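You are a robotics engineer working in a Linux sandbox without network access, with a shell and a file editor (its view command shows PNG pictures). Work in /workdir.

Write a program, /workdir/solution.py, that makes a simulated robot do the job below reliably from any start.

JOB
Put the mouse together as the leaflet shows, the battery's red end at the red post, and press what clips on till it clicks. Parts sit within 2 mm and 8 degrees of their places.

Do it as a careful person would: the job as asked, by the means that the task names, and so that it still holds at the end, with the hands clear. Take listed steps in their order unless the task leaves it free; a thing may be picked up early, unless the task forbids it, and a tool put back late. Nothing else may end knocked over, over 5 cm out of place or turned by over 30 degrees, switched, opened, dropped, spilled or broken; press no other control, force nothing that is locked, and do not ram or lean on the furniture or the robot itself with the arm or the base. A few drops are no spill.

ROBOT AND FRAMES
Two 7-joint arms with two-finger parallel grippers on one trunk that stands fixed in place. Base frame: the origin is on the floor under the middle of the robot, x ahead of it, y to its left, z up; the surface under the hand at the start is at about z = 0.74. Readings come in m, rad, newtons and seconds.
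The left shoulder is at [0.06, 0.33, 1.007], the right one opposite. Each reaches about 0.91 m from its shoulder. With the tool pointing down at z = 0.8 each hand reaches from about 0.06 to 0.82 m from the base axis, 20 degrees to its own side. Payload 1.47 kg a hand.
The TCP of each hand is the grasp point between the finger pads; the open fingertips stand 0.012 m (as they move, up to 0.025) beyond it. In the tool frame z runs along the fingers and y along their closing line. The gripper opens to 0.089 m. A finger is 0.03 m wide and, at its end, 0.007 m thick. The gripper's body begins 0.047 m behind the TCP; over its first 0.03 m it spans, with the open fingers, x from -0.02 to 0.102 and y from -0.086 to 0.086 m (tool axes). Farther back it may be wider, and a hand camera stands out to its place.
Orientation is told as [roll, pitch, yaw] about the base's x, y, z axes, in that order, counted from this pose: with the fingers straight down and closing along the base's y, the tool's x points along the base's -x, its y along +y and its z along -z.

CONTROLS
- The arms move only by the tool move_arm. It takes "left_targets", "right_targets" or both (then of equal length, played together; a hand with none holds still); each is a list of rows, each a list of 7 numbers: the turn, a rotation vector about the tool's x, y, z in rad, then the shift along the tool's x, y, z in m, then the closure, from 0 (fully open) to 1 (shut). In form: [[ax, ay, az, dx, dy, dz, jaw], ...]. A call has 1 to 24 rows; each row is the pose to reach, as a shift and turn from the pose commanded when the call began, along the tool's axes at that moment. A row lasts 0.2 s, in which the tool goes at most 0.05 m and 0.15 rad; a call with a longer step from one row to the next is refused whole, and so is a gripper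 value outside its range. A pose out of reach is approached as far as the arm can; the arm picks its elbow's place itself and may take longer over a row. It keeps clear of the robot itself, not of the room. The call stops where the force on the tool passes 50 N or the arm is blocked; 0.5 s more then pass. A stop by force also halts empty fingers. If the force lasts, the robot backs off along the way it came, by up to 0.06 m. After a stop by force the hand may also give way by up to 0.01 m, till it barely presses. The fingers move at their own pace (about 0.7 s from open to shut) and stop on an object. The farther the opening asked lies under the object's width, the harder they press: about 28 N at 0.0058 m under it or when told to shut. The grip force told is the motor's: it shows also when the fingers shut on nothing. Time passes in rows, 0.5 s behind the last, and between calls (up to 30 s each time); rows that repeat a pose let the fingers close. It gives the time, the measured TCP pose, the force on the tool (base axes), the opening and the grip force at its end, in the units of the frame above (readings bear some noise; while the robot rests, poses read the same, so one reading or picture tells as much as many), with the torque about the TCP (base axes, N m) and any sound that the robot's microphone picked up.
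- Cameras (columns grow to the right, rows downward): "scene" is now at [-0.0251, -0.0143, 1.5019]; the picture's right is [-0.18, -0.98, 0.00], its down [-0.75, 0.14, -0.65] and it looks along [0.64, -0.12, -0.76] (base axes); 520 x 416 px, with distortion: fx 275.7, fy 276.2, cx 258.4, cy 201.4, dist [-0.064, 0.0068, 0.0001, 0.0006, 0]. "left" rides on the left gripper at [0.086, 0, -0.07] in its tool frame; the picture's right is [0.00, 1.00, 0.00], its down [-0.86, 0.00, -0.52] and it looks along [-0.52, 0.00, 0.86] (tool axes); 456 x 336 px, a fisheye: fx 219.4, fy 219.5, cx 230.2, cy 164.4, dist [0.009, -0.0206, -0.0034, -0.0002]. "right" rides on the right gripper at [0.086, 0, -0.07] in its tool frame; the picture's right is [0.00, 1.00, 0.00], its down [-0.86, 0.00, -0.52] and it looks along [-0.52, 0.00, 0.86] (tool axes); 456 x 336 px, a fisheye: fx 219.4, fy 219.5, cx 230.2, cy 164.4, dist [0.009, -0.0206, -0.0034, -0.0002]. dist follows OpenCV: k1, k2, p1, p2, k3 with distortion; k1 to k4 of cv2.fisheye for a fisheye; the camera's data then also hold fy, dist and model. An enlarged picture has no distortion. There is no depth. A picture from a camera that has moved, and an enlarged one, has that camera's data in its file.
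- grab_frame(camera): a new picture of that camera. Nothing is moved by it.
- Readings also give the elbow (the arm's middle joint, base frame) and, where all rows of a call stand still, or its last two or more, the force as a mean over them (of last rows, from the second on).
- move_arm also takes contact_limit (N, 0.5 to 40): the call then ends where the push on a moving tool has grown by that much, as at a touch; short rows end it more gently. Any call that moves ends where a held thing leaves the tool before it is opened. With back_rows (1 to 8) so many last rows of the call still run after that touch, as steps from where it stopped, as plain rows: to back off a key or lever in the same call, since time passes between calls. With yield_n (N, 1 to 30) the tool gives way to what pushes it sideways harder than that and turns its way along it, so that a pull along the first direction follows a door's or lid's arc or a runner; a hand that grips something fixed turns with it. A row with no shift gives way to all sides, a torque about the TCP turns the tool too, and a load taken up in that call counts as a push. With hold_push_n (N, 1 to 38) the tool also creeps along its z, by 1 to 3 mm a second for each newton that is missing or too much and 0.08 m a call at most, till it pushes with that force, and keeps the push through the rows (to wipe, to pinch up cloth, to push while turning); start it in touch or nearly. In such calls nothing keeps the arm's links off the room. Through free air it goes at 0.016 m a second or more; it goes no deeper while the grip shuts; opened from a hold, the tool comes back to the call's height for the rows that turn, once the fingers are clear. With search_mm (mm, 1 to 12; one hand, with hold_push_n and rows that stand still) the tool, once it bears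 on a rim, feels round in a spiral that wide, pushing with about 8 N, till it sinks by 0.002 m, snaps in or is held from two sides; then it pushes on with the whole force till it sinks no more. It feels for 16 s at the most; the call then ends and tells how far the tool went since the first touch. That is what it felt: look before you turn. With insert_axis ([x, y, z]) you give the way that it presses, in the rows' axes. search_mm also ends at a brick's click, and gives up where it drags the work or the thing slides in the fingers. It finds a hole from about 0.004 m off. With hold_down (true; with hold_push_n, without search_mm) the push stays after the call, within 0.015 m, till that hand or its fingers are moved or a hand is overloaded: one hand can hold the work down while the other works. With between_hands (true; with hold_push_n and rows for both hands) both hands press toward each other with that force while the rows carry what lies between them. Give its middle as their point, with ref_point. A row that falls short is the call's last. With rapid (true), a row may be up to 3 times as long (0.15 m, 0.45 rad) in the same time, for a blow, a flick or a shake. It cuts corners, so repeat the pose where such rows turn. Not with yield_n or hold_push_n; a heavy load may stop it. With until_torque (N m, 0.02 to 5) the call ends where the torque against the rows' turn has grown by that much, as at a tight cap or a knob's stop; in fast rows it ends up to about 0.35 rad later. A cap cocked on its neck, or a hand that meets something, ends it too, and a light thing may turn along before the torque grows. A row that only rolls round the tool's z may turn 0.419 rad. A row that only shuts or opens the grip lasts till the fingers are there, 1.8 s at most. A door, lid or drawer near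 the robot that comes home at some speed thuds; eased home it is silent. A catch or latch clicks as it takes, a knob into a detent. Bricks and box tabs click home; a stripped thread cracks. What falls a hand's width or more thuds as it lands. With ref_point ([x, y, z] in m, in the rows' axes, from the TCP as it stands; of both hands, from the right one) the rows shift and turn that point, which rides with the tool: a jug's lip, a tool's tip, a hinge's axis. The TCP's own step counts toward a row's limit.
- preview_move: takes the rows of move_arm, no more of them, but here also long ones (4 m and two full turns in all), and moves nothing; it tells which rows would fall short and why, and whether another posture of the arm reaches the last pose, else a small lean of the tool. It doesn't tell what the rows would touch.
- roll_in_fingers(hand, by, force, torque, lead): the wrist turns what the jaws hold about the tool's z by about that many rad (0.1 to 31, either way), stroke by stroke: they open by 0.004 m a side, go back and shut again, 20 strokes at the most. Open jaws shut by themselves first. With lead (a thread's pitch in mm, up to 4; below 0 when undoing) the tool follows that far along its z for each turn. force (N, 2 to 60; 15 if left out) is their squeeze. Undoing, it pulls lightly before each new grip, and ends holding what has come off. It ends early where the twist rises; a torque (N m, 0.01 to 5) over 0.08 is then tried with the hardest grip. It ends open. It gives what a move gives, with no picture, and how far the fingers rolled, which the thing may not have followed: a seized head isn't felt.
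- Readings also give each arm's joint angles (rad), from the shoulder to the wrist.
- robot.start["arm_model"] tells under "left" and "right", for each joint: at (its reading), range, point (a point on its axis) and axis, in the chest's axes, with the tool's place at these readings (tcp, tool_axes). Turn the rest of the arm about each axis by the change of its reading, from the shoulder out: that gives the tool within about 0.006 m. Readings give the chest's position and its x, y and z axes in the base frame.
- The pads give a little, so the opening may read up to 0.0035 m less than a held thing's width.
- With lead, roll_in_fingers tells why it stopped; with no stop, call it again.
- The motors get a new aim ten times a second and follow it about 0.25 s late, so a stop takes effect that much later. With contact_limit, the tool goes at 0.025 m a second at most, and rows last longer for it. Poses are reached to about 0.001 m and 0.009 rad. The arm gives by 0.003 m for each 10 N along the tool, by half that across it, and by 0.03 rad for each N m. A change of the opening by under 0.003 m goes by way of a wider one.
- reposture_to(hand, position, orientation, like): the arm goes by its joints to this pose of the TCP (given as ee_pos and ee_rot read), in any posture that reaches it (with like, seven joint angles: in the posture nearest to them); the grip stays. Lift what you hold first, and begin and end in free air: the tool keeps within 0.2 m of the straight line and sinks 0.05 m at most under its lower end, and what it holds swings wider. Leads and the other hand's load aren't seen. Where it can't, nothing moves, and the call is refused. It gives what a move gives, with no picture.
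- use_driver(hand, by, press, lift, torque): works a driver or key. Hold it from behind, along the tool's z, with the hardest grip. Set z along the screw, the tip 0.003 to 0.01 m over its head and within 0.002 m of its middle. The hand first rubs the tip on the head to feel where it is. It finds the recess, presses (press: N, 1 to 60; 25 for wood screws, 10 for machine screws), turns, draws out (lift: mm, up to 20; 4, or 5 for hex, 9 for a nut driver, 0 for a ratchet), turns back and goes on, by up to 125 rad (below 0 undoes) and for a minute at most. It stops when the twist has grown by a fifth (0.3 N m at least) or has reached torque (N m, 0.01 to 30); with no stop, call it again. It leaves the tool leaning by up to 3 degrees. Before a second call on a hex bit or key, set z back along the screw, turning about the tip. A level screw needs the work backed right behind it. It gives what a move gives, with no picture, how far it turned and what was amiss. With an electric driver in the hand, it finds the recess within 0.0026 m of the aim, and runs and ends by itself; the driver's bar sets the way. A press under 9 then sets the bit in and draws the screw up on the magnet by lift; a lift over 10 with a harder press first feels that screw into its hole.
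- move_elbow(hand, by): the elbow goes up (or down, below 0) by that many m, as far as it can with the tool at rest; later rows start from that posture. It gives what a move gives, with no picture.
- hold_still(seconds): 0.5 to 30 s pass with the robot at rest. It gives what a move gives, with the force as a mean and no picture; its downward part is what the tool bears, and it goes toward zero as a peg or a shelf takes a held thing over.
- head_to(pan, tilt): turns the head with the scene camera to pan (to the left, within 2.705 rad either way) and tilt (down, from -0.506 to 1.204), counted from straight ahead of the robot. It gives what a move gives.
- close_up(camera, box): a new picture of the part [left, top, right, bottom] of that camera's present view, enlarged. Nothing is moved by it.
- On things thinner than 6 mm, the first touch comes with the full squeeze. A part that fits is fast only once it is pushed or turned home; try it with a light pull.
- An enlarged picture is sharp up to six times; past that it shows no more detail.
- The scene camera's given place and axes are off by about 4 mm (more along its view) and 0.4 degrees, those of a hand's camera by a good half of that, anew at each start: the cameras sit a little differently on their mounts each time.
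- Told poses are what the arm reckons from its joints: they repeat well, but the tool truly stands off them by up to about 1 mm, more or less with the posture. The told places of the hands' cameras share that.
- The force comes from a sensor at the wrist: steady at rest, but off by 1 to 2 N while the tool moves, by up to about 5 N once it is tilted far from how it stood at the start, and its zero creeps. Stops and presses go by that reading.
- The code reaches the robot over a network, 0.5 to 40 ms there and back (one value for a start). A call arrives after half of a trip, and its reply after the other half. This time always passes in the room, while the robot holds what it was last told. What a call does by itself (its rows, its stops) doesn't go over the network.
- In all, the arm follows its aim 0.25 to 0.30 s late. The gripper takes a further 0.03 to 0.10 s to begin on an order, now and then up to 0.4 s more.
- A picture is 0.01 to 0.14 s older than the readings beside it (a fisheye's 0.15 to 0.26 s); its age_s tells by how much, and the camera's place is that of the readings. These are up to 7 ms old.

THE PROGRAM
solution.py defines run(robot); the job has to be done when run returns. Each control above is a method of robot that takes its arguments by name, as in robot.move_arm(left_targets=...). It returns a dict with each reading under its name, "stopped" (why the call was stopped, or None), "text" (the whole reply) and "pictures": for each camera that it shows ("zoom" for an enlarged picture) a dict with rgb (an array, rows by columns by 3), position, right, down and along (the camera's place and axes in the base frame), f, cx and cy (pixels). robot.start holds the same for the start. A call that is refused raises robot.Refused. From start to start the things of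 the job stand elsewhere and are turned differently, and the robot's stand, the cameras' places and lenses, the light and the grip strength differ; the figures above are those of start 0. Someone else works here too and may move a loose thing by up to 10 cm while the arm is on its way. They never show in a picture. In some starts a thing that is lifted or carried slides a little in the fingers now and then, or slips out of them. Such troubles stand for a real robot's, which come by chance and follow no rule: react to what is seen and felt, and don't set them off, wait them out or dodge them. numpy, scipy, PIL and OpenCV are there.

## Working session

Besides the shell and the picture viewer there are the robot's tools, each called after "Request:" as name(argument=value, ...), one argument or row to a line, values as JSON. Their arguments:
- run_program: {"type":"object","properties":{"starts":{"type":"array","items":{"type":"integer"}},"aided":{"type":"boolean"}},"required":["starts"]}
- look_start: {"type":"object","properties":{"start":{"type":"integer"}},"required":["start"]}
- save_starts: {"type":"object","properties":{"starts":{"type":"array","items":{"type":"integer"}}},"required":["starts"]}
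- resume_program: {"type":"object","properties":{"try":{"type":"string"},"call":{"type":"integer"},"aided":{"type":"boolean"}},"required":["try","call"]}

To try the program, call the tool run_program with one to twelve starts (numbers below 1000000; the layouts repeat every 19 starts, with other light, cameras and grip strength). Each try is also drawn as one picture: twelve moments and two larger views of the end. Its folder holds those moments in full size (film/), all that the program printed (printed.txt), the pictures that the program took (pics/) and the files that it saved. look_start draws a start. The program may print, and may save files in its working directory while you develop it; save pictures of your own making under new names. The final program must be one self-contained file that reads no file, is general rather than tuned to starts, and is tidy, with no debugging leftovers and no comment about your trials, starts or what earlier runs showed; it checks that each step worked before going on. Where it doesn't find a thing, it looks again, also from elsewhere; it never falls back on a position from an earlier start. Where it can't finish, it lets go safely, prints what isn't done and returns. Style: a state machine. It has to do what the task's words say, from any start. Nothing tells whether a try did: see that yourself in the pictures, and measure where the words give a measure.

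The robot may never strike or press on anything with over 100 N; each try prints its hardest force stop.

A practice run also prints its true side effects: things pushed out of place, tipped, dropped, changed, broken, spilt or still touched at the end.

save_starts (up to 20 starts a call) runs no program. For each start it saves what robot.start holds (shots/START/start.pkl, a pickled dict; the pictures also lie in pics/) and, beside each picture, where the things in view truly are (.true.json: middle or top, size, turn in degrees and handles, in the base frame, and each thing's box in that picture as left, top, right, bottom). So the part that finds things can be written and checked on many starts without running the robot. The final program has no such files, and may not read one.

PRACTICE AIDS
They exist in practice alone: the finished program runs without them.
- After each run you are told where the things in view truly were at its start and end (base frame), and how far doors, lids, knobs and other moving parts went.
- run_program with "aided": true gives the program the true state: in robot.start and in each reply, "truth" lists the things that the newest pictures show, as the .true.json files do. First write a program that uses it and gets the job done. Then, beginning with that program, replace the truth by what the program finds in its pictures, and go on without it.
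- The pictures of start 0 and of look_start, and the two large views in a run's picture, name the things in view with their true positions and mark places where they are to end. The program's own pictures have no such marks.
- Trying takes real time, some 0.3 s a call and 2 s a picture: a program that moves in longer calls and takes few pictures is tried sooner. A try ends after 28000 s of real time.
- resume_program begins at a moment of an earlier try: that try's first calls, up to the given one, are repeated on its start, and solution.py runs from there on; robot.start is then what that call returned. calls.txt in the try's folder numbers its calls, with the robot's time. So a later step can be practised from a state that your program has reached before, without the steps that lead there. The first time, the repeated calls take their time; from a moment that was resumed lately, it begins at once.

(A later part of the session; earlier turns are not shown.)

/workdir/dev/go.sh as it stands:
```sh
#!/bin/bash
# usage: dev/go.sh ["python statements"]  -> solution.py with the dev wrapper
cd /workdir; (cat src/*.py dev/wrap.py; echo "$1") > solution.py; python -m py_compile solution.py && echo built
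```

Request:
resume_program(
  try="026_start1",
  call=338,
  aided=true,
)

```text
start 1: the program ran to its end; ended at 871 s after 70 calls; force stops 0; side effects: none; picture: runs/030_start1/film.png
truly, at the start (base frame, m): yellow lens middle [0.464, -0.215, 0.747], turned 52.0 degrees; mouse circuit board middle [0.572, 0.032, 0.767], turned -90.0 degrees; mouse battery middle [0.703, 0.048, 0.758], turned 94.0 degrees; red microswitch middle [0.503, 0.029, 0.756], turned -70.0 degrees; white speed button middle [0.772, -0.176, 0.763], turned 142.0 degrees; pink button cover middle [0.546, -0.143, 0.761], turned -23.0 degrees; grey button cover middle [0.481, -0.088, 0.753], turned 86.0 degrees; pink palm shell middle [0.564, -0.214, 0.768], turned 113.0 degrees; green t-shirt middle [0.57, -0.572, 0.773], its own corners (two of the hem, then the upper outer ends) [[0.689, -0.609, 0.746], [0.577, -0.51, 0.746], [0.557, -0.536, 0.745], [0.613, -0.647, 0.745]], the middle of its top edge [0.505, -0.548, 0.749], 20% lying open; yellow basket middle [0.582, -0.566, 0.77], turned -90.0 degrees; green project board middle [0.637, -0.098, 0.753], turned -90.0 degrees
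truly, at the end (base frame, m): blue receiver middle [0.68, -0.068, 0.763], turned 91.0 degrees; brass weight middle [0.684, -0.092, 0.763], turned 41.0 degrees; brass weight middle [0.65, -0.092, 0.763], turned -13.0 degrees; mouse circuit board middle [0.668, -0.126, 0.768], turned -89.0 degrees; grey scroll wheel middle [0.667, -0.136, 0.773], turned -89.0 degrees; mouse battery middle [0.667, -0.076, 0.762], turned -88.0 degrees; red microswitch middle [0.655, -0.13, 0.766], turned -89.0 degrees; red microswitch middle [0.681, -0.13, 0.766], turned 91.0 degrees; white speed button middle [0.667, -0.114, 0.774], turned -89.0 degrees; pink button cover middle [0.686, -0.13, 0.771], turned -90.0 degrees; grey button cover middle [0.481, -0.088, 0.753], turned 87.0 degrees; pink palm shell middle [0.564, -0.214, 0.768], turned 113.0 degrees; black mouse base middle [0.667, -0.097, 0.761], turned -89.0 degrees; green project board middle [0.637, -0.098, 0.753], turned -90.0 degrees; mouse leaflet middle [0.932, -0.098, 0.873], turned -90.0 degrees; blue t-shirt middle [0.569, 0.364, 0.773], its own corners (two of the hem, then the upper outer ends) [[0.689, 0.327, 0.746], [0.576, 0.426, 0.746], [0.557, 0.4, 0.745], [0.613, 0.289, 0.745]], the middle of its top edge [0.505, 0.388, 0.749], 20% lying open
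0
```

```bash
cd /workdir; cut -c1-190 runs/030_start1/notes.txt
```

```text
[   7]   located pink cover {2: 3.3} [  20.93 -144.94  -12.55] e[81.1 -4.  67.2] gap 0.00
[  14]   located palm shell {2: 2.9} [  92.06 -113.27    0.  ] e[   0.    0. -157.] gap 0.00
[  25]   plan l>rim[-0.1 -0.4 -0.9] c21.0 w50.5 lean 1/54 gaps [1.4, 2.0] lift 0
[  35]     sight 10 take pink cover score 3.8 shift [0.51 0.06 0.09] turn [0.01 0.02 0.05] open 53.6
[  37]       free  356 miss [ 0.09 -0.58 -0.17] F [-0.3  0.1  0.2] 4.0 floor 0.4 finger 1.4 palm shell [ 75.7 -96.2  24.5] box3
[  38]       touch 357 miss [ 0.29 -0.58  1.73] F [-0.4 -0.2  0.6] 2.0 floor -0.2 finger 1.2 palm shell [ 75.7 -96.2  24.5] box3
[  45]     sight 10 carry pink cover score 2.7 shift [0.34 0.08 0.41] turn [-0.18 -0.7   0.03] open 50.1
[  46]     sight 10 carry project board score 0.1 shift [-0.    0.15 -0.  ] turn [0.   0.   0.04] open 50.1
[  49]       free  365 miss [-0.02 -0.09  0.59] F [-0.3  0.2  2.5] 4.0 floor 0.4
[  59]   located pink cover {2: 2.8} [ -79.65 -183.41  -12.1 ] e[23.7 -7.7 89.9] gap 0.00
[  61]   plan l>SEAT c9.6 w53.3 lean 45/20 gaps [2.0, 1.0] lift 6
[  66]     sight 10 take pink cover score 3.6 shift [ 0.14 -0.12 -0.09] turn [-0.02 -0.1  -0.05] open 57.6
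[  68]       free  379 miss [-0.26  0.23  0.11] F [ 0.3 -0.   0.2] 4.0 floor 2.3
[  76]     sight 10 carry pink cover score 3.4 shift [-0.19  0.08  0.16] turn [0.13 0.58 0.3 ] open 53.2
[  77]     sight 10 carry base score 0.4 shift [ 0.51  0.35 -0.03] turn [-0.    0.    0.13] open 53.2
[  79]       free  388 miss [-0.26 -0.05 -0.02] F [0.1 0.2 0.1] 4.0 floor 13.9 finger 1.0 base [56.7  8.6 14.6] box0
[  90]   inspected {2: 3.1} [-0.94 -0.57  0.86] [-0.18 -0.18 -0.6 ]
[  95]    call 401 heard 'snap'
[  95]       free  401 miss [0.37 0.21 2.26] F [ 0.5 -0.1  4.4] 5.0 floor 31.0
[ 102]   inspected {2: 3.2} [-0.65 -0.26 -0.15] [-0.15 -0.22 -0.56]
[ 102] === step 11 grey cover call 408
[ 102] end, cpu 24
```

```bash
cd /workdir; dev/go.sh; tail -3 solution.py
```

```text
built
    save_log(); note('end, cpu %.0f' % time.process_time())
RESUME = None
```

Request:
run_program(
  starts=[21,23,25,31,34,36,24,26,28,30,32,27],
  aided=true,
)

```text
start 21: the program ran to its end; ended at 1462 s after 657 calls; force stops 0; side effects: none; picture: runs/031_start21/film.png
truly, at the start (base frame, m): blue receiver middle [0.635, -0.209, 0.759], turned 41.0 degrees; brass weight middle [0.48, -0.034, 0.746], turned -89.0 degrees; brass weight middle [0.515, 0.014, 0.759], turned 176.0 degrees; mouse circuit board middle [0.572, 0.032, 0.767], turned -90.0 degrees; grey scroll wheel middle [0.732, -0.223, 0.764], turned -90.0 degrees; mouse battery middle [0.775, 0.189, 0.758], turned 34.0 degrees; white speed button middle [0.718, 0.054, 0.763], turned 156.0 degrees; pink button cover middle [0.756, -0.131, 0.761], turned 127.0 degrees; grey button cover middle [0.622, -0.254, 0.761], turned 16.0 degrees; pink palm shell middle [0.744, -0.323, 0.768],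 turned -132.0 degrees; blue t-shirt middle [0.569, 0.364, 0.773], its own corners (two of the hem, then the upper outer ends) [[0.689, 0.327, 0.746], [0.576, 0.426, 0.746], [0.557, 0.399, 0.745], [0.613, 0.289, 0.745]], the middle of its top edge [0.505, 0.387, 0.749], 20% lying open; cream basket middle [0.582, 0.37, 0.77], turned -90.0 degrees; green project board middle [0.637, -0.098, 0.753], turned -90.0 degrees; black mouse base middle [0.667, -0.098, 0.761], turned -90.0 degrees
truly, at the end (base frame, m): blue receiver middle [0.681, -0.069, 0.763], turned 90.0 degrees; brass weight middle [0.684, -0.093, 0.763], turned 80.0 degrees; brass weight middle [0.65, -0.093, 0.763], turned 136.0 degrees; mouse circuit board middle [0.667, -0.127, 0.768], turned -90.0 degrees; grey scroll wheel middle [0.667, -0.137, 0.773], turned -91.0 degrees; mouse battery middle [0.667, -0.077, 0.762], turned -90.0 degrees; white speed button middle [0.667, -0.115, 0.774], turned 89.0 degrees; pink button cover middle [0.685, -0.131, 0.771], turned -90.0 degrees; grey button cover middle [0.649, -0.131, 0.771], turned -90.0 degrees; pink palm shell middle [0.667, -0.072, 0.772], turned -90.0 degrees; blue t-shirt middle [0.569, 0.364, 0.773], its own corners (two of the hem, then the upper outer ends) [[0.689, 0.327, 0.746], [0.576, 0.426, 0.746], [0.557, 0.399, 0.745], [0.613, 0.289, 0.745]], the middle of its top edge [0.505, 0.387, 0.749], 20% lying open; cream basket middle [0.582, 0.37, 0.77], turned -90.0 degrees; green t-shirt middle [0.569, -0.572, 0.773], its own corners (two of the hem, then the upper outer ends) [[0.689, -0.609, 0.746], [0.576, -0.51, 0.746], [0.557, -0.537, 0.745], [0.613, -0.647, 0.745]], the middle of its top edge [0.505, -0.549, 0.749], 20% lying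 open; yellow basket middle [0.582, -0.566, 0.77], turned -90.0 degrees
4 The mouse is put together.

start 23: the program ran to its end; ended at 1489 s after 675 calls; force stops 0; side effects: none; picture: runs/031_start23/film.png
truly, at the start (base frame, m): blue receiver middle [0.53, 0.078, 0.748], turned -168.0 degrees; brass weight middle [0.651, 0.103, 0.759], turned -30.0 degrees; yellow lens middle [0.679, 0.217, 0.758], turned 37.0 degrees; mouse circuit board middle [0.622, 0.182, 0.767], turned -90.0 degrees; mouse battery middle [0.74, 0.327, 0.758], turned -10.0 degrees; white speed button middle [0.588, -0.024, 0.763], turned -23.0 degrees; pink button cover middle [0.666, -0.211, 0.761], turned 57.0 degrees; grey button cover middle [0.722, -0.037, 0.761], turned 54.0 degrees; pink palm shell middle [0.518, 0.188, 0.764], turned 133.0 degrees; blue t-shirt middle [0.619, 0.514, 0.773], its own corners (two of the hem, then the upper outer ends) [[0.739, 0.477, 0.746], [0.626, 0.576, 0.746], [0.607, 0.549, 0.745], [0.663, 0.439, 0.745]], the middle of its top edge [0.555, 0.537, 0.749], 20% lying open; cream basket middle [0.632, 0.52, 0.77], turned -90.0 degrees
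truly, at the end (base frame, m): blue receiver middle [0.732, 0.081, 0.763], turned -90.0 degrees; brass weight middle [0.7, 0.058, 0.763], turned -125.0 degrees; brass weight middle [0.734, 0.057, 0.763], turned -22.0 degrees; yellow lens middle [0.717, 0.036, 0.762], turned -91.0 degrees; mouse circuit board middle [0.717, 0.023, 0.768], turned -91.0 degrees; grey scroll wheel middle [0.717, 0.013, 0.773], turned 90.0 degrees; mouse battery middle [0.717, 0.074, 0.762], turned -91.0 degrees; red microswitch middle [0.704, 0.02, 0.766], turned 89.0 degrees; white speed button middle [0.717, 0.035, 0.774], turned -90.0 degrees; pink button cover middle [0.735, 0.019, 0.772], turned -91.0 degrees; grey button cover middle [0.698, 0.02, 0.771], turned -91.0 degrees; pink palm shell middle [0.717, 0.079, 0.772], turned -91.0 degrees; green t-shirt middle [0.619, -0.422, 0.773], its own corners (two of the hem, then the upper outer ends) [[0.739, -0.459, 0.746], [0.626, -0.36, 0.746], [0.607, -0.387, 0.745], [0.663, -0.497, 0.745]], the middle of its top edge [0.555, -0.399, 0.749], 20% lying open; blue t-shirt middle [0.619, 0.514, 0.773], its own corners (two of the hem, then the upper outer ends) [[0.739, 0.477, 0.746], [0.626, 0.576, 0.746], [0.607, 0.549, 0.745], [0.663, 0.439, 0.745]], the middle of its top edge [0.555, 0.537, 0.749], 20% lying open; yellow basket middle [0.632, -0.416, 0.77], turned -90.0 degrees; cream basket middle [0.632, 0.52, 0.77], turned -90.0 degrees
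7 The mouse is put together.

start 25: the program ran to its end; ended at 1288 s after 598 calls; force stops 0; side effects: none; picture: runs/031_start25/film.png
truly, at the start (base frame, m): brass weight middle [0.544, 0.013, 0.759], turned 170.0 degrees; yellow lens middle [0.584, 0.078, 0.758], turned 116.0 degrees; mouse circuit board middle [0.572, 0.132, 0.767], turned -90.0 degrees; mouse battery middle [0.676, 0.199, 0.758], turned 16.0 degrees; white speed button middle [0.472, -0.047, 0.747], turned 89.0 degrees; pink button cover middle [0.739, -0.293, 0.76], turned -16.0 degrees; grey button cover middle [0.593, -0.212, 0.761], turned 12.0 degrees; pink palm shell middle [0.521, -0.16, 0.768], turned 28.0 degrees; green project board middle [0.637, 0.002, 0.753], turned -90.0 degrees; black mouse base middle [0.667, 0.002, 0.761], turned -90.0 degrees; blue t-shirt middle [0.569, 0.464, 0.773], its own corners (two of the hem, then the upper outer ends) [[0.689, 0.427, 0.746], [0.576, 0.526, 0.746], [0.557, 0.5, 0.745], [0.613, 0.389, 0.745]], the middle of its top edge [0.505, 0.488, 0.749], 20% lying open; cream basket middle [0.582, 0.47, 0.77], turned -90.0 degrees; green t-shirt middle [0.57, -0.472, 0.773], its own corners (two of the hem, then the upper outer ends) [[0.689, -0.509, 0.746], [0.577, -0.41, 0.746], [0.557, -0.436, 0.745], [0.613, -0.547, 0.745]], the middle of its top edge [0.505, -0.448, 0.749], 20% lying open; yellow basket middle [0.582, -0.466, 0.77], turned -90.0 degrees
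truly, at the end (base frame, m): brass weight middle [0.651, 0.007, 0.763], turned -169.0 degrees; yellow lens middle [0.667, -0.015, 0.762], turned 90.0 degrees; mouse circuit board middle [0.667, -0.027, 0.768], turned -90.0 degrees; grey scroll wheel middle [0.668, -0.036, 0.773], turned -90.0 degrees; mouse battery middle [0.667, 0.024, 0.762], turned -90.0 degrees; red microswitch middle [0.654, -0.031, 0.766], turned -90.0 degrees; white speed button middle [0.667, -0.015, 0.774], turned 90.0 degrees; pink button cover middle [0.686, -0.031, 0.771], turned -90.0 degrees; grey button cover middle [0.649, -0.031, 0.771], turned -90.0 degrees; pink palm shell middle [0.668, 0.028, 0.772], turned -90.0 degrees; green t-shirt middle [0.57, -0.472, 0.773], its own corners (two of the hem, then the upper outer ends) [[0.689, -0.509, 0.746], [0.577, -0.41, 0.746], [0.557, -0.436, 0.745], [0.613, -0.547, 0.745]], the middle of its top edge [0.505, -0.448, 0.749], 20% lying open; blue t-shirt middle [0.569, 0.464, 0.773], its own corners (two of the hem, then the upper outer ends) [[0.689, 0.427, 0.746], [0.576, 0.526, 0.746], [0.557, 0.5, 0.745], [0.613, 0.389, 0.745]], the middle of its top edge [0.505, 0.488, 0.749], 20% lying open; yellow basket middle [0.582, -0.466, 0.77], turned -90.0 degrees; cream basket middle [0.582, 0.47, 0.77], turned -90.0 degrees
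1 The mouse is put together.

start 31: the program ran to its end; ended at 1202 s after 563 calls; force stops 0; side effects: none; picture: runs/031_start31/film.png
truly, at the start (base frame, m): brass weight middle [0.497, 0.34, 0.759], turned -132.0 degrees; brass weight middle [0.475, 0.157, 0.748], turned -139.0 degrees; yellow lens middle [0.479, -0.067, 0.747], turned 137.0 degrees; mouse circuit board middle [0.572, 0.182, 0.767], turned -90.0 degrees; grey scroll wheel middle [0.732, -0.073, 0.764], turned -90.0 degrees; mouse battery middle [0.742, 0.215, 0.758], turned 39.0 degrees; red microswitch middle [0.468, 0.029, 0.745], turned 138.0 degrees; white speed button middle [0.482, 0.073, 0.752], turned -39.0 degrees; pink button cover middle [0.617, -0.054, 0.761], turned 73.0 degrees; grey button cover middle [0.511, 0.038, 0.761], turned 89.0 degrees; pink palm shell middle [0.578, -0.18, 0.768], turned 21.0 degrees; green t-shirt middle [0.57, -0.422, 0.773], its own corners (two of the hem, then the upper outer ends) [[0.689, -0.459, 0.746], [0.577, -0.36, 0.746], [0.557, -0.386, 0.745], [0.613, -0.497, 0.745]], the middle of its top edge [0.505, -0.398, 0.749], 20% lying open; green project board middle [0.637, 0.052, 0.753], turned -90.0 degrees; black mouse base middle [0.667, 0.052, 0.761], turned -90.0 degrees; yellow basket middle [0.582, -0.416, 0.77], turned -90.0 degrees
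truly, at the end (base frame, m): brass weight middle [0.65, 0.057, 0.763], turned 178.0 degrees; yellow lens middle [0.667, 0.036, 0.762], turned -90.0 degrees; mouse circuit board middle [0.667, 0.024, 0.768], turned -90.0 degrees; grey scroll wheel middle [0.667, 0.014, 0.773], turned -90.0 degrees; mouse battery middle [0.667, 0.074, 0.762], turned -90.0 degrees; red microswitch middle [0.68, 0.02, 0.766], turned -90.0 degrees; white speed button middle [0.667, 0.036, 0.774], turned -90.0 degrees; pink button cover middle [0.686, 0.02, 0.771], turned -87.0 degrees; grey button cover middle [0.649, 0.02, 0.771], turned -90.0 degrees; pink palm shell middle [0.667, 0.079, 0.772], turned -90.0 degrees; green t-shirt middle [0.57, -0.422, 0.773], its own corners (two of the hem, then the upper outer ends) [[0.689, -0.459, 0.746], [0.577, -0.36, 0.746], [0.557, -0.386, 0.745], [0.613, -0.497, 0.745]], the middle of its top edge [0.505, -0.398, 0.749], 20% lying open; blue t-shirt middle [0.569, 0.514, 0.773], its own corners (two of the hem, then the upper outer ends) [[0.689, 0.477, 0.746], [0.576, 0.576, 0.746], [0.557, 0.55, 0.745], [0.613, 0.439, 0.745]], the middle of its top edge [0.505, 0.538, 0.749], 20% lying open; yellow basket middle [0.582, -0.416, 0.77], turned -90.0 degrees; cream basket middle [0.582, 0.52, 0.77], turned -90.0 degrees
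1 The mouse is put together.

start 34: the program ran to its end; ended at 1560 s after 769 calls; force stops 0; side effects: none; picture: runs/031_start34/film.png
truly, at the start (base frame, m): blue receiver middle [0.548, 0.164, 0.759], turned 49.0 degrees; brass weight middle [0.701, 0.079, 0.759], turned -79.0 degrees; brass weight middle [0.482, 0.197, 0.746], turned 90.0 degrees; yellow lens middle [0.781, -0.245, 0.758], turned 39.0 degrees; mouse circuit board middle [0.572, 0.082, 0.767], turned -90.0 degrees; grey scroll wheel middle [0.732, -0.173, 0.764], turned -90.0 degrees; mouse battery middle [0.69, 0.147, 0.758], turned -57.0 degrees; white speed button middle [0.697, -0.151, 0.763], turned -5.0 degrees; pink button cover middle [0.572, -0.299, 0.761], turned -123.0 degrees; grey button cover middle [0.711, -0.258, 0.764], turned 18.0 degrees; pink palm shell middle [0.572, -0.024, 0.768], turned 131.0 degrees; green project board middle [0.637, -0.048, 0.753], turned -90.0 degrees; blue t-shirt middle [0.569, 0.414, 0.773], its own corners (two of the hem, then the upper outer ends) [[0.689, 0.377, 0.746], [0.576, 0.476, 0.746], [0.557, 0.45, 0.745], [0.613, 0.339, 0.745]], the middle of its top edge [0.505, 0.438, 0.749], 20% lying open; black mouse base middle [0.667, -0.048, 0.761], turned -90.0 degrees; cream basket middle [0.582, 0.42, 0.77], turned -90.0 degrees; green t-shirt middle [0.57, -0.522, 0.773], its own corners (two of the hem, then the upper outer ends) [[0.689, -0.559, 0.746], [0.577, -0.46, 0.746], [0.557, -0.486, 0.745], [0.613, -0.597, 0.745]], the middle of its top edge [0.505, -0.498, 0.749], 20% lying open
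truly, at the end (base frame, m): blue receiver middle [0.681, -0.019, 0.763], turned 92.0 degrees; brass weight middle [0.684, -0.043, 0.763], turned -47.0 degrees; brass weight middle [0.65, -0.043, 0.763], turned -71.0 degrees; yellow lens middle [0.667, -0.065, 0.762], turned -90.0 degrees; mouse circuit board middle [0.667, -0.077, 0.768], turned -90.0 degrees; grey scroll wheel middle [0.668, -0.087, 0.773], turned -90.0 degrees; mouse battery middle [0.667, -0.026, 0.762], turned -90.0 degrees; red microswitch middle [0.654, -0.081, 0.766], turned 89.0 degrees; white speed button middle [0.667, -0.065, 0.774], turned 90.0 degrees; pink button cover middle [0.686, -0.081, 0.771], turned -89.0 degrees; grey button cover middle [0.649, -0.081, 0.771], turned -89.0 degrees; pink palm shell middle [0.667, -0.022, 0.772], turned -90.0 degrees; blue t-shirt middle [0.569, 0.414, 0.773], its own corners (two of the hem, then the upper outer ends) [[0.689, 0.377, 0.746], [0.576, 0.476, 0.746], [0.557, 0.45, 0.745], [0.613, 0.339, 0.745]], the middle of its top edge [0.505, 0.438, 0.749], 20% lying open; green t-shirt middle [0.57, -0.522, 0.773], its own corners (two of the hem, then the upper outer ends) [[0.689, -0.559, 0.746], [0.577, -0.46, 0.746], [0.557, -0.486, 0.745], [0.613, -0.597, 0.745]], the middle of its top edge [0.505, -0.498, 0.749], 20% lying open; cream basket middle [0.582, 0.42, 0.77], turned -90.0 degrees; yellow basket middle [0.582, -0.516, 0.77], turned -90.0 degrees
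6 The mouse is put together.

start 36: the program ran to its end; ended at 2228 s after 946 calls; force stops 0; side effects: none; picture: runs/031_start36/film.png
truly, at the start (base frame, m): blue receiver middle [0.537, 0.078, 0.759], turned -105.0 degrees; brass weight middle [0.64, 0.272, 0.759], turned -173.0 degrees; brass weight middle [0.507, 0.126, 0.759], turned 119.0 degrees; mouse circuit board middle [0.572, 0.132, 0.767], turned -90.0 degrees; mouse battery middle [0.754, 0.254, 0.758], turned -50.0 degrees; white speed button middle [0.769, -0.285, 0.763], turned 27.0 degrees; pink button cover middle [0.623, -0.263, 0.761], turned 170.0 degrees; grey button cover middle [0.526, -0.053, 0.761], turned 96.0 degrees; pink palm shell middle [0.666, -0.124, 0.768], turned -105.0 degrees; green project board middle [0.637, 0.002, 0.753], turned -90.0 degrees; black mouse base middle [0.667, 0.002, 0.761], turned -90.0 degrees; green t-shirt middle [0.57, -0.472, 0.773], its own corners (two of the hem, then the upper outer ends) [[0.689, -0.509, 0.746], [0.577, -0.41, 0.746], [0.557, -0.436, 0.745], [0.613, -0.547, 0.745]], the middle of its top edge [0.505, -0.448, 0.749], 20% lying open; yellow basket middle [0.582, -0.466, 0.77], turned -90.0 degrees; blue t-shirt middle [0.569, 0.464, 0.773], its own corners (two of the hem, then the upper outer ends) [[0.689, 0.427, 0.746], [0.576, 0.526, 0.746], [0.557, 0.5, 0.745], [0.613, 0.389, 0.745]], the middle of its top edge [0.505, 0.488, 0.749], 20% lying open
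truly, at the end (base frame, m): blue receiver middle [0.681, 0.031, 0.763], turned -90.0 degrees; brass weight middle [0.65, 0.007, 0.763], turned 148.0 degrees; mouse circuit board middle [0.668, -0.027, 0.768], turned -90.0 degrees; grey scroll wheel middle [0.668, -0.037, 0.773], turned -90.0 degrees; mouse battery middle [0.667, 0.024, 0.762], turned -91.0 degrees; red microswitch middle [0.655, -0.031, 0.766], turned 89.0 degrees; white speed button middle [0.668, -0.015, 0.774], turned 92.0 degrees; pink button cover middle [0.686, -0.031, 0.771], turned -90.0 degrees; grey button cover middle [0.649, -0.031, 0.771], turned -92.0 degrees; pink palm shell middle [0.667, 0.028, 0.772], turned -90.0 degrees; blue t-shirt middle [0.569, 0.464, 0.773], its own corners (two of the hem, then the upper outer ends) [[0.689, 0.427, 0.746], [0.576, 0.526, 0.746], [0.557, 0.5, 0.745], [0.613, 0.389, 0.745]], the middle of its top edge [0.505, 0.488, 0.749], 20% lying open; green t-shirt middle [0.57, -0.472, 0.773], its own corners (two of the hem, then the upper outer ends) [[0.689, -0.509, 0.746], [0.577, -0.41, 0.746], [0.557, -0.436, 0.745], [0.613, -0.547, 0.745]], the middle of its top edge [0.505, -0.448, 0.749], 20% lying open; cream basket middle [0.582, 0.47, 0.77], turned -90.0 degrees; yellow basket middle [0.582, -0.466, 0.77], turned -90.0 degrees
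13 The mouse is put together.

start 24: the program ran to its end; ended at 1386 s after 680 calls; force stops 0; side effects: none; picture: runs/031_start24/film.png
truly, at the start (base frame, m): blue receiver middle [0.608, -0.287, 0.759], turned 97.0 degrees; brass weight middle [0.58, -0.204, 0.759], turned -172.0 degrees; mouse circuit board middle [0.572, -0.018, 0.767], turned -90.0 degrees; mouse battery middle [0.667, 0.07, 0.758], turned -55.0 degrees; white speed button middle [0.463, -0.147, 0.752], turned -136.0 degrees; pink button cover middle [0.58, -0.145, 0.761], turned -31.0 degrees; grey button cover middle [0.733, -0.336, 0.761], turned 130.0 degrees; pink palm shell middle [0.58, -0.407, 0.768], turned -2.0 degrees; blue t-shirt middle [0.569, 0.314, 0.773], its own corners (two of the hem, then the upper outer ends) [[0.689, 0.277, 0.746], [0.576, 0.376, 0.746], [0.557, 0.35, 0.745], [0.613, 0.239, 0.745]], the middle of its top edge [0.505, 0.338, 0.749], 20% lying open; cream basket middle [0.582, 0.32, 0.77], turned -90.0 degrees; green project board middle [0.637, -0.148, 0.753], turned -90.0 degrees; black mouse base middle [0.667, -0.148, 0.761], turned -90.0 degrees
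truly, at the end (base frame, m): blue receiver middle [0.681, -0.118, 0.763], turned -90.0 degrees; brass weight middle [0.684, -0.142, 0.763], turned -173.0 degrees; mouse circuit board middle [0.667, -0.176, 0.768], turned -90.0 degrees; grey scroll wheel middle [0.668, -0.186, 0.773], turned -90.0 degrees; mouse battery middle [0.667, -0.126, 0.762], turned -90.0 degrees; red microswitch middle [0.654, -0.18, 0.766], turned -90.0 degrees; white speed button middle [0.667, -0.164, 0.774], turned -90.0 degrees; pink button cover middle [0.685, -0.18, 0.771], turned -90.0 degrees; grey button cover middle [0.649, -0.18, 0.771], turned -89.0 degrees; pink palm shell middle [0.667, -0.121, 0.772], turned -90.0 degrees; blue t-shirt middle [0.569, 0.314, 0.773], its own corners (two of the hem, then the upper outer ends) [[0.689, 0.277, 0.746], [0.576, 0.376, 0.746], [0.557, 0.35, 0.745], [0.613, 0.239, 0.745]], the middle of its top edge [0.505, 0.338, 0.749], 20% lying open; cream basket middle [0.582, 0.32, 0.77], turned -90.0 degrees; green t-shirt middle [0.57, -0.622, 0.773], its own corners (two of the hem, then the upper outer ends) [[0.689, -0.659, 0.746], [0.577, -0.56, 0.746], [0.557, -0.586, 0.745], [0.613, -0.697, 0.745]], the middle of its top edge [0.505, -0.598, 0.749], 20% lying open; yellow basket middle [0.582, -0.616, 0.77], turned -90.0 degrees; green project board middle [0.637, -0.148, 0.753], turned -90.0 degrees
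5 The mouse is put together.

start 26: the program ran to its end; ended at 1434 s after 666 calls; force stops 0; side effects: none; picture: runs/031_start26/film.png
truly, at the start (base frame, m): blue receiver middle [0.523, 0.21, 0.759], turned -106.0 degrees; brass weight middle [0.694, 0.285, 0.759], turned -100.0 degrees; yellow lens middle [0.649, 0.092, 0.758], turned -105.0 degrees; mouse circuit board middle [0.572, 0.132, 0.767], turned -90.0 degrees; grey scroll wheel middle [0.732, -0.123, 0.764], turned -90.0 degrees; mouse battery middle [0.799, 0.359, 0.747], turned -48.0 degrees; red microswitch middle [0.484, 0.272, 0.743], turned -73.0 degrees; white speed button middle [0.681, 0.145, 0.763], turned -128.0 degrees; pink button cover middle [0.544, -0.002, 0.761], turned 172.0 degrees; grey button cover middle [0.644, -0.249, 0.761], turned -74.0 degrees; pink palm shell middle [0.547, 0.053, 0.768], turned -49.0 degrees; green project board middle [0.637, 0.002, 0.753], turned -90.0 degrees; black mouse base middle [0.667, 0.002, 0.761], turned -90.0 degrees; blue t-shirt middle [0.569, 0.464, 0.773], its own corners (two of the hem, then the upper outer ends) [[0.689, 0.427, 0.746], [0.576, 0.526, 0.746], [0.557, 0.5, 0.745], [0.613, 0.389, 0.745]], the middle of its top edge [0.505, 0.488, 0.749], 20% lying open
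truly, at the end (base frame, m): mouse circuit board middle [0.667, -0.027, 0.768], turned -90.0 degrees; grey scroll wheel middle [0.668, -0.037, 0.773], turned -90.0 degrees; mouse battery middle [0.667, 0.023, 0.762], turned -91.0 degrees; red microswitch middle [0.654, -0.031, 0.766], turned 90.0 degrees; white speed button middle [0.667, -0.015, 0.774], turned 90.0 degrees; pink button cover middle [0.686, -0.031, 0.771], turned -89.0 degrees; grey button cover middle [0.649, -0.031, 0.771], turned -90.0 degrees; pink palm shell middle [0.667, 0.028, 0.772], turned -90.0 degrees; blue t-shirt middle [0.569, 0.464, 0.773], its own corners (two of the hem, then the upper outer ends) [[0.689, 0.427, 0.746], [0.576, 0.526, 0.746], [0.557, 0.5, 0.745], [0.613, 0.389, 0.745]], the middle of its top edge [0.505, 0.488, 0.749], 20% lying open; green t-shirt middle [0.57, -0.472, 0.773], its own corners (two of the hem, then the upper outer ends) [[0.689, -0.509, 0.746], [0.577, -0.41, 0.746], [0.557, -0.436, 0.745], [0.613, -0.547, 0.745]], the middle of its top edge [0.505, -0.448, 0.749], 20% lying open; yellow basket middle [0.582, -0.466, 0.77], turned -90.0 degrees; cream basket middle [0.582, 0.47, 0.77], turned -90.0 degrees
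5 The mouse is put together.

start 28: the program ran to its end; ended at 1526 s after 709 calls; force stops 0; side effects: none; picture: runs/031_start28/film.png
truly, at the start (base frame, m): brass weight middle [0.475, 0.048, 0.748], turned -77.0 degrees; brass weight middle [0.618, 0.004, 0.759], turned -72.0 degrees; yellow lens middle [0.547, -0.205, 0.758], turned -176.0 degrees; mouse circuit board middle [0.572, 0.082, 0.767], turned -90.0 degrees; mouse battery middle [0.707, 0.265, 0.754], turned -118.0 degrees; white speed button middle [0.735, -0.331, 0.763], turned 157.0 degrees; pink button cover middle [0.473, -0.105, 0.756], turned -171.0 degrees; grey button cover middle [0.489, -0.262, 0.756], turned 57.0 degrees; pink palm shell middle [0.58, -0.103, 0.768], turned 84.0 degrees; green project board middle [0.637, -0.048, 0.753], turned -90.0 degrees; black mouse base middle [0.667, -0.048, 0.761], turned -90.0 degrees; blue t-shirt middle [0.569, 0.414, 0.773], its own corners (two of the hem, then the upper outer ends) [[0.689, 0.377, 0.746], [0.576, 0.476, 0.746], [0.557, 0.45, 0.745], [0.613, 0.339, 0.745]], the middle of its top edge [0.505, 0.438, 0.749], 20% lying open; cream basket middle [0.582, 0.42, 0.77], turned -90.0 degrees
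truly, at the end (base frame, m): brass weight middle [0.65, -0.042, 0.763], turned -107.0 degrees; brass weight middle [0.684, -0.042, 0.763], turned -124.0 degrees; yellow lens middle [0.667, -0.064, 0.762], turned -91.0 degrees; mouse circuit board middle [0.667, -0.076, 0.768], turned -90.0 degrees; grey scroll wheel middle [0.667, -0.086, 0.773], turned -90.0 degrees; mouse battery middle [0.667, -0.026, 0.762], turned -90.0 degrees; red microswitch middle [0.654, -0.08, 0.766], turned -90.0 degrees; white speed button middle [0.667, -0.064, 0.774], turned -91.0 degrees; pink button cover middle [0.685, -0.08, 0.771], turned -91.0 degrees; grey button cover middle [0.649, -0.08, 0.771], turned -90.0 degrees; pink palm shell middle [0.667, -0.021, 0.772], turned -90.0 degrees; blue t-shirt middle [0.569, 0.414, 0.773], its own corners (two of the hem, then the upper outer ends) [[0.689, 0.377, 0.746], [0.576, 0.476, 0.746], [0.557, 0.45, 0.745], [0.613, 0.339, 0.745]], the middle of its top edge [0.505, 0.438, 0.749], 20% lying open; green t-shirt middle [0.57, -0.522, 0.773], its own corners (two of the hem, then the upper outer ends) [[0.689, -0.559, 0.746], [0.577, -0.46, 0.746], [0.557, -0.486, 0.745], [0.613, -0.597, 0.745]], the middle of its top edge [0.505, -0.498, 0.749], 20% lying open; cream basket middle [0.582, 0.42, 0.77], turned -90.0 degrees; yellow basket middle [0.582, -0.516, 0.77], turned -90.0 degrees
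6 The mouse is put together.

start 30: the program ran to its end; ended at 1590 s after 737 calls; force stops 0; side effects: none; picture: runs/031_start30/film.png
truly, at the start (base frame, m): blue receiver middle [0.539, 0.135, 0.759], turned -138.0 degrees; brass weight middle [0.639, 0.245, 0.759], turned -41.0 degrees; brass weight middle [0.518, 0.207, 0.759], turned -141.0 degrees; yellow lens middle [0.603, 0.134, 0.758], turned 155.0 degrees; mouse circuit board middle [0.572, 0.082, 0.767], turned -90.0 degrees; grey scroll wheel middle [0.732, -0.173, 0.764], turned -90.0 degrees; mouse battery middle [0.816, 0.137, 0.747], turned -93.0 degrees; red microswitch middle [0.504, 0.044, 0.756], turned -12.0 degrees; white speed button middle [0.61, -0.058, 0.763], turned 163.0 degrees; pink button cover middle [0.597, -0.254, 0.761], turned -94.0 degrees; grey button cover middle [0.796, -0.075, 0.744], turned -110.0 degrees; pink palm shell middle [0.525, -0.093, 0.768], turned 38.0 degrees; blue t-shirt middle [0.569, 0.414, 0.773], its own corners (two of the hem, then the upper outer ends) [[0.689, 0.377, 0.746], [0.576, 0.476, 0.746], [0.557, 0.45, 0.745], [0.613, 0.339, 0.745]], the middle of its top edge [0.505, 0.438, 0.749], 20% lying open; cream basket middle [0.582, 0.42, 0.77], turned -90.0 degrees; green project board middle [0.637, -0.048, 0.753], turned -90.0 degrees; black mouse base middle [0.667, -0.048, 0.761], turned -90.0 degrees
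truly, at the end (base frame, m): blue receiver middle [0.682, -0.019, 0.763], turned -90.0 degrees; brass weight middle [0.651, -0.042, 0.763], turned -95.0 degrees; brass weight middle [0.684, -0.043, 0.763], turned 162.0 degrees; yellow lens middle [0.667, -0.065, 0.762], turned 90.0 degrees; mouse circuit board middle [0.667, -0.077, 0.768], turned -90.0 degrees; grey scroll wheel middle [0.667, -0.086, 0.773], turned -90.0 degrees; red microswitch middle [0.654, -0.08, 0.766], turned -90.0 degrees; white speed button middle [0.667, -0.065, 0.774], turned -90.0 degrees; pink button cover middle [0.685, -0.08, 0.771], turned -91.0 degrees; grey button cover middle [0.649, -0.08, 0.771], turned -89.0 degrees; pink palm shell middle [0.667, -0.021, 0.772], turned -90.0 degrees; blue t-shirt middle [0.569, 0.414, 0.773], its own corners (two of the hem, then the upper outer ends) [[0.689, 0.377, 0.746], [0.576, 0.476, 0.746], [0.557, 0.45, 0.745], [0.613, 0.339, 0.745]], the middle of its top edge [0.505, 0.438, 0.749], 20% lying open; green t-shirt middle [0.57, -0.522, 0.773], its own corners (two of the hem, then the upper outer ends) [[0.689, -0.559, 0.746], [0.577, -0.46, 0.746], [0.557, -0.486, 0.745], [0.613, -0.597, 0.745]], the middle of its top edge [0.505, -0.498, 0.749], 20% lying open; cream basket middle [0.582, 0.42, 0.77], turned -90.0 degrees; yellow basket middle [0.582, -0.516, 0.77], turned -90.0 degrees
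3 The mouse is put together.

start 32: the program ran to its end; ended at 844 s after 428 calls; force stops 0; side effects: ms switch1 is still touched; picture: runs/031_start32/film.png
truly, at the start (base frame, m): brass weight middle [0.467, 0.223, 0.746], turned -91.0 degrees; yellow lens middle [0.606, -0.127, 0.758], turned 118.0 degrees; mouse circuit board middle [0.572, 0.082, 0.767], turned -90.0 degrees; grey scroll wheel middle [0.732, -0.173, 0.764], turned -90.0 degrees; mouse battery middle [0.811, 0.222, 0.747], turned -29.0 degrees; red microswitch middle [0.51, 0.194, 0.756], turned -124.0 degrees; white speed button middle [0.703, -0.189, 0.763], turned -69.0 degrees; pink button cover middle [0.536, -0.313, 0.761], turned -95.0 degrees; grey button cover middle [0.773, -0.043, 0.757], turned -178.0 degrees; pink palm shell middle [0.524, -0.067, 0.768], turned -15.0 degrees; green project board middle [0.637, -0.048, 0.753], turned -90.0 degrees; black mouse base middle [0.667, -0.048, 0.761], turned -90.0 degrees; green t-shirt middle [0.57, -0.522, 0.773], its own corners (two of the hem, then the upper outer ends) [[0.689, -0.559, 0.746], [0.577, -0.46, 0.746], [0.557, -0.486, 0.745], [0.613, -0.597, 0.745]], the middle of its top edge [0.505, -0.498, 0.749], 20% lying open; yellow basket middle [0.582, -0.516, 0.77], turned -90.0 degrees; blue t-shirt middle [0.569, 0.414, 0.773], its own corners (two of the hem, then the upper outer ends) [[0.689, 0.377, 0.746], [0.576, 0.476, 0.746], [0.557, 0.45, 0.745], [0.613, 0.339, 0.745]], the middle of its top edge [0.505, 0.438, 0.749], 20% lying open; cream basket middle [0.582, 0.42, 0.77], turned -90.0 degrees
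truly, at the end (base frame, m): brass weight middle [0.651, -0.042, 0.763], turned -105.0 degrees; yellow lens middle [0.667, -0.064, 0.762], turned -90.0 degrees; mouse circuit board middle [0.351, 0.412, 0.771], turned -108.0 degrees; mouse battery middle [0.667, -0.026, 0.762], turned -90.0 degrees; red microswitch middle [0.362, 0.404, 0.769], turned -108.0 degrees; white speed button middle [0.703, -0.189, 0.763], turned -69.0 degrees; pink button cover middle [0.536, -0.313, 0.761], turned -95.0 degrees; grey button cover middle [0.773, -0.043, 0.757], turned -178.0 degrees; pink palm shell middle [0.524, -0.067, 0.768], turned -15.0 degrees; blue t-shirt middle [0.569, 0.414, 0.773], its own corners (two of the hem, then the upper outer ends) [[0.689, 0.377, 0.746], [0.576, 0.476, 0.746], [0.557, 0.45, 0.745], [0.613, 0.339, 0.745]], the middle of its top edge [0.505, 0.438, 0.749], 20% lying open; cream basket middle [0.582, 0.42, 0.77], turned -90.0 degrees
18 Not done; still to go in: microswitch, scroll wheel, speed button, pink cover, grey cover, palm shell

start 27: the program ran to its end; ended at 1278 s after 591 calls; force stops 0; side effects: none; picture: runs/031_start27/film.png
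truly, at the start (base frame, m): blue receiver middle [0.624, 0.153, 0.759], turned -89.0 degrees; brass weight middle [0.739, 0.009, 0.759], turned 105.0 degrees; brass weight middle [0.628, -0.155, 0.759], turned -163.0 degrees; yellow lens middle [0.471, -0.072, 0.745], turned -10.0 degrees; mouse circuit board middle [0.572, 0.082, 0.767], turned -90.0 degrees; grey scroll wheel middle [0.732, -0.173, 0.764], turned -90.0 degrees; mouse battery middle [0.76, 0.185, 0.758], turned -70.0 degrees; red microswitch middle [0.551, -0.085, 0.756], turned 93.0 degrees; red microswitch middle [0.541, 0.168, 0.756], turned 169.0 degrees; white speed button middle [0.574, 0.016, 0.763], turned 109.0 degrees; pink button cover middle [0.794, 0.079, 0.755], turned 139.0 degrees; grey button cover middle [0.577, -0.019, 0.761], turned 27.0 degrees; pink palm shell middle [0.48, 0.005, 0.766], turned 161.0 degrees; blue t-shirt middle [0.569, 0.414, 0.773], its own corners (two of the hem, then the upper outer ends) [[0.689, 0.377, 0.746], [0.576, 0.476, 0.746], [0.557, 0.449, 0.745], [0.613, 0.339, 0.745]], the middle of its top edge [0.505, 0.437, 0.749], 20% lying open; cream basket middle [0.582, 0.42, 0.77], turned -90.0 degrees; green project board middle [0.637, -0.048, 0.753], turned -90.0 degrees
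truly, at the end (base frame, m): blue receiver middle [0.681, -0.019, 0.763], turned -90.0 degrees; brass weight middle [0.684, -0.043, 0.763], turned 88.0 degrees; brass weight middle [0.65, -0.043, 0.763], turned -179.0 degrees; yellow lens middle [0.667, -0.065, 0.762], turned 90.0 degrees; mouse circuit board middle [0.667, -0.077, 0.768], turned -90.0 degrees; grey scroll wheel middle [0.668, -0.087, 0.773], turned -89.0 degrees; mouse battery middle [0.667, -0.027, 0.762], turned -90.0 degrees; red microswitch middle [0.68, -0.081, 0.766], turned 90.0 degrees; red microswitch middle [0.654, -0.081, 0.766], turned 91.0 degrees; white speed button middle [0.667, -0.065, 0.774], turned 90.0 degrees; pink button cover middle [0.686, -0.081, 0.771], turned -89.0 degrees; grey button cover middle [0.649, -0.082, 0.771], turned -89.0 degrees; pink palm shell middle [0.667, -0.022, 0.772], turned -90.0 degrees; blue t-shirt middle [0.569, 0.414, 0.773], its own corners (two of the hem, then the upper outer ends) [[0.689, 0.377, 0.746], [0.576, 0.476, 0.746], [0.557, 0.449, 0.745], [0.613, 0.339, 0.745]], the middle of its top edge [0.505, 0.437, 0.749], 20% lying open; green t-shirt middle [0.569, -0.522, 0.773], its own corners (two of the hem, then the upper outer ends) [[0.689, -0.559, 0.746], [0.576, -0.46, 0.746], [0.557, -0.487, 0.745], [0.613, -0.597, 0.745]], the middle of its top edge [0.505, -0.499, 0.749], 20% lying open; cream basket middle [0.582, 0.42, 0.77], turned -90.0 degrees
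1 The mouse is put together.
```

```bash
cd /workdir; cat dev/fails.sh; dev/fails.sh 031 110
```

```text
#!/bin/bash
# compact list of failures per run
for d in /workdir/runs/$1*; do echo -n "${d##*start}: "; awk '/=== step/{s=$0; sub(/.*=== step /,"",s); sub(/ .*/,"",s)} /!!!/{m=$0; sub(/.*!!! /,"",m); gsub(/the |is |where it |was |thought to be/,"",m); m=s" "substr(m,1,'${2:-48}'); if(!(m in c)) o[n++]=m; c[m]++} END{for(i=0;i<n;i++) if (o[i]!~/mouse put/) printf "[%s]%s ",o[i],(c[o[i]]>1?"x"c[o[i]]:""); print ""}' $d/notes.txt; done
21: [10 carry: right arm: stopped in row 13 (right hand): held thing left tool; commanded pose now measured one] [10 take: fingers shut to 51.2 mm on pink cover, not to 57.7 mm] [11 carry: right arm: stopped in row 5 (right hand): held thing left tool; commanded pose now measured one] 
23: [8 take: scroll wheel not seen]x2 [10 press: left arm: arm fell short]x2 [11 clip_again: left arm: arm fell short] [11 A clip not heard to close.] 
24: [3 carry: right arm: stopped in row 21 (right hand): held thing left tool; commanded pose now measured one] [3 check: weight does not sit in its seat] [7 take: fingers shut to 6.8 mm on microswitch, not to 12.7 mm] [7 locate: microswitch not ] 
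25: 
26: [7 take: fingers shut to 1.4 mm on microswitch, not to 9.0 mm] [7 locate: microswitch not ] [11 take: right arm: stopped in row 2 (right hand): held thing left tool; commanded pose now measured one] [11 place: grey cover has slipped out of fingers] 
27: 
28: [1 carry: right arm: stopped in row 7 (right hand): held thing left tool; commanded pose now measured one] [1 locate: battery not ] [6 carry: right arm: stopped in row 1 (right hand): held thing left tool; commanded pose now measured one] [7 carry: left arm: stopped in row 10 (left hand): held thing left tool; commanded pose now measured one] [7 locate: microswitch not ] 
30: [6 carry: left arm: stopped in row 8 (left hand): held thing left tool; commanded pose now measured one] [12 take: right arm: stopped in row 2 (right hand): held thing left tool; commanded pose now measured one] 
31: 
32: [7 check: microswitch does not sit in its seat] [7 locate: microswitch not ] [7 take: right arm: arm fell short] [7 recover: right arm: arm fell short]x13 [7 give_up: right arm: arm fell short] [7 Not done; still to go in: microswitch, scroll wheel, speed button, pink cover, grey cover, palm shell] 
34: [3 check: weight does not sit in its seat]x2 [7 carry: right arm: stopped in row 3 (right hand): held thing left tool; commanded pose now measured one] [7 carry: right arm: stopped in row 18 (right hand): held thing left tool; commanded pose now measured one] [7 locate: microswitch not ] 
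36: [1 locate: battery not ] [7 locate: microswitch not ] [10 carry: right arm: stopped in row 12 (right hand): held thing left tool; commanded pose now measured one] [10 carry: right arm: stopped in row 16 (right hand): held thing left tool; commanded pose now measured one] [10 take: fingers shut to 42.9 mm on pink cover, not to 49.4 mm]x3 [10 locate: pink cover not ] [10 take: fingers shut to 43.2 mm on pink cover, not to 49.4 mm] [10 carry: left arm: stopped in row 11 (left hand): held thing left tool; commanded pose now measured one] [10 take: fingers shut to 44.2 mm on pink cover, not to 50.5 mm] [11 carry: left arm: stopped in row 19 (left hand): held thing left tool; commanded pose now measured one] 
```

```bash
cd /workdir; sed -n '/=== step 5/,$p' runs/031_start32/notes.txt | cut -c1-170 | head -70
```

```text
[ 421] === step 5 circuit board call 241
[ 436]   located circuit board {2: 9.3} [-129.69  -94.87    8.35] e[ 0.  -0.   0.1] gap 8.35
[ 437]   plan r>SEAT c4.8 w13.7 lean 20/20 gaps [3.0, 3.0] lift 0
[ 447]     sight 5 take circuit board score 9.8 shift [-0.57  0.35 -0.04] turn [ 0.02 -0.01 -0.16] open 19.2
[ 449]       free  256 miss [-0.08 -0.19 -0.58] F [-0.1 -0.2 -0.1] 4.0 floor 13.0
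[ 457]     sight 5 carry circuit board score 4.3 shift [-0.21  0.21 -0.24] turn [-0.16  0.07  0.31] open 13.4
[ 458]     sight 5 carry base score 3.3 shift [0.31 0.15 0.19] turn [-0.01 -0.   -0.14] open 13.4
[ 464]       free  265 miss [ 0.32 -0.48  0.11] F [-0.   0.1  1.3] 4.0 floor 13.9
[ 474]   inspected {2: 9.5} [ 0.43 -0.53 -0.68] [0.09 0.05 0.11]
[ 474] === step 6 microswitch call 272
[ 489]   located microswitch {2: 5.3} [-312.9   109.62  -11.  ] e[  -0.    -0.  -137.1] gap 0.00
[ 492]   plan l>SEAT c7.5 w12.7 lean 10/10 gaps [3.0, 1.4] lift 0
[ 497]     sight 6 take microswitch score 6.4 shift [ 0.19 -0.13  0.02] turn [ 0.03  0.02 -0.34] open 18.2
[ 500]       free  284 miss [ 0.54 -0.11  0.02] F [ 0.3  0.1 -0.3] 4.0 floor 4.6
[ 508]     sight 6 carry microswitch score 3.3 shift [-0.09 -0.01 -0.32] turn [-0.1  -0.76  0.06] open 12.8
[ 510]     sight 6 carry circuit board score 5.5 shift [ 0.6  -0.48 -0.  ] turn [0.  0.  0.1] open 12.8
[ 516]       free  294 miss [-0.21 -0.33  1.19] F [ 0.6 -0.2  1.2] 4.0 floor 16.1 finger 1.3 circuit board [41.8 12.7 14.3] box0
[ 519]    call 295 heard 'snap'
[ 519]       free  295 miss [-0.21 -0.43  2.59] F [ 0.2 -0.3  3.2] 5.0 floor 15.3 finger 0.5 circuit board [41.8 12.7 14.3] box0
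[ 559]   NOT inspected {2: -4.8, 3: -4.6, 4: -4.6} [-0.27 -0.35 -0.44] [0.18 0.19 0.2 ]
[ 559] === step 7 microswitch call 309
[ 564]    call 311 heard 'thud'
[ 573]   located microswitch {2: 6.8} [-241.71 -156.94    0.  ] e[  0.    0.  146.3] gap 0.00
[ 574]   plan r>SEAT c6.4 w12.7 lean 0/0 gaps [3.0, 1.4] lift 0
[ 584]     sight 7 take microswitch score 6.7 shift [0.07 0.39 0.05] turn [ 0.03 -0.02 -0.14] open 18.9
[ 587]       free  322 miss [ 0.24 -0.23  0.28] F [-0.5 -0.5 -0. ] 4.0 floor 4.5
[ 593]     sight 7 carry microswitch score 6.0 shift [-0.43  0.13 -0.61] turn [-0.15  0.57  0.46] open 12.8
[ 594]     sight 7 carry circuit board score -13.3 shift [ 0.11 -0.24  0.03] turn [-0.   -0.   -0.02] open 12.8
[ 598]       free  330 miss [ 0.37  0.1  -0.15] F [-0.2 -0.6 -0.1] 4.0 floor 14.3 finger -0.1 circuit board [41.8 -9.2 14.4] box0
[ 599]       free  331 miss [-0.03  0.5   0.25] F [ 0.  -0.6  1.8] 5.0 floor 12.5 finger -1.8 circuit board [ 41.8 -10.4  14.4] box0
[ 600]       free  332 miss [-0.13  0.7   2.15] F [ 0.4 -2.1  5.2] 9.0 floor 12.5 finger -1.9 circuit board [ 41.8 -10.4  14.4] box0
[ 614]   inspected {2: 4.3} [-0.16  0.69 -1.87] [ 0.41 -0.14  0.14]
[ 618]       free  344 miss [-0.14  0.24  0.51] F [-0.3 -0.3  1.9] 5.0 floor 17.9 finger -0.5 circuit board [35.1 -7.2 26.1] box4
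[ 620]       free  345 miss [-0.14  0.34  2.31] F [ 0.3 -0.9  4. ] 9.0 floor 17.7 finger -0.7 circuit board [35.1 -7.2 26.1] box4
[ 622]       free  346 miss [-0.44  0.74  4.61] F [ 0.8 -1.3  7.8] 14.0 floor 17.5 finger -0.8 circuit board [35.1 -7.2 26.1] box4
[ 624]       free  347 miss [-0.44  1.14  7.71] F [ 1.8 -2.9 10.9] 20.0 floor 17.6 finger -0.7 circuit board [35.1 -7.2 26.1] box4
[ 646]   NOT inspected {2: -2.5, 3: -2.2, 4: -1.4} [-0.16  0.69 -1.87] [ 0.41 -0.14  0.14]
[ 646] !!! check: the microswitch does not sit in its seat
[ 661]   NOT located microswitch {2: -0.9} [ 33.46 -12.66   9.53] e[ 0.3 -0.1 -0.1] gap 9.50
[ 661] !!! locate: the microswitch is not where it was thought to be
[ 686]   located microswitch {2: 3.9} [-451.46 -305.41   -8.5 ] e[  0.   -0.  -18.4] gap 2.50
[ 687]   plan r>SEAT c8.9 w5.7 lean 30/30 gaps [3.0, 1.4] lift 0
[ 697]     sight 7 take microswitch score 5.5 shift [-0.57  1.14  0.01] turn [-0.   -0.01  0.06] open 11.2
[ 700]       free  396 miss [ 0.11 -0.45 -0.45] F [-0.3 -0.5 -0. ] 4.0 floor 7.5
[ 704] !!! take: right arm: the arm fell short
[ 706] !!! recover: right arm: the arm fell short
[ 708] !!! recover: right arm: the arm fell short
[ 710] !!! recover: right arm: the arm fell short
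[ 712] !!! recover: right arm: the arm fell short
[ 714] !!! recover: right arm: the arm fell short
[ 716] !!! recover: right arm: the arm fell short
[ 718] !!! recover: right arm: the arm fell short
[ 720] !!! recover: right arm: the arm fell short
[ 722] !!! recover: right arm: the arm fell short
[ 724] !!! recover: right arm: the arm fell short
[ 726] !!! recover: right arm: the arm fell short
[ 728] !!! recover: right arm: the arm fell short
[ 731] !!! recover: right arm: the arm fell short
[ 733] !!! give_up: right arm: the arm fell short
[ 733] !!! Not done; still to go in: microswitch, scroll wheel, speed button, pink cover, grey cover, palm shell
[ 733] end, cpu 77
```

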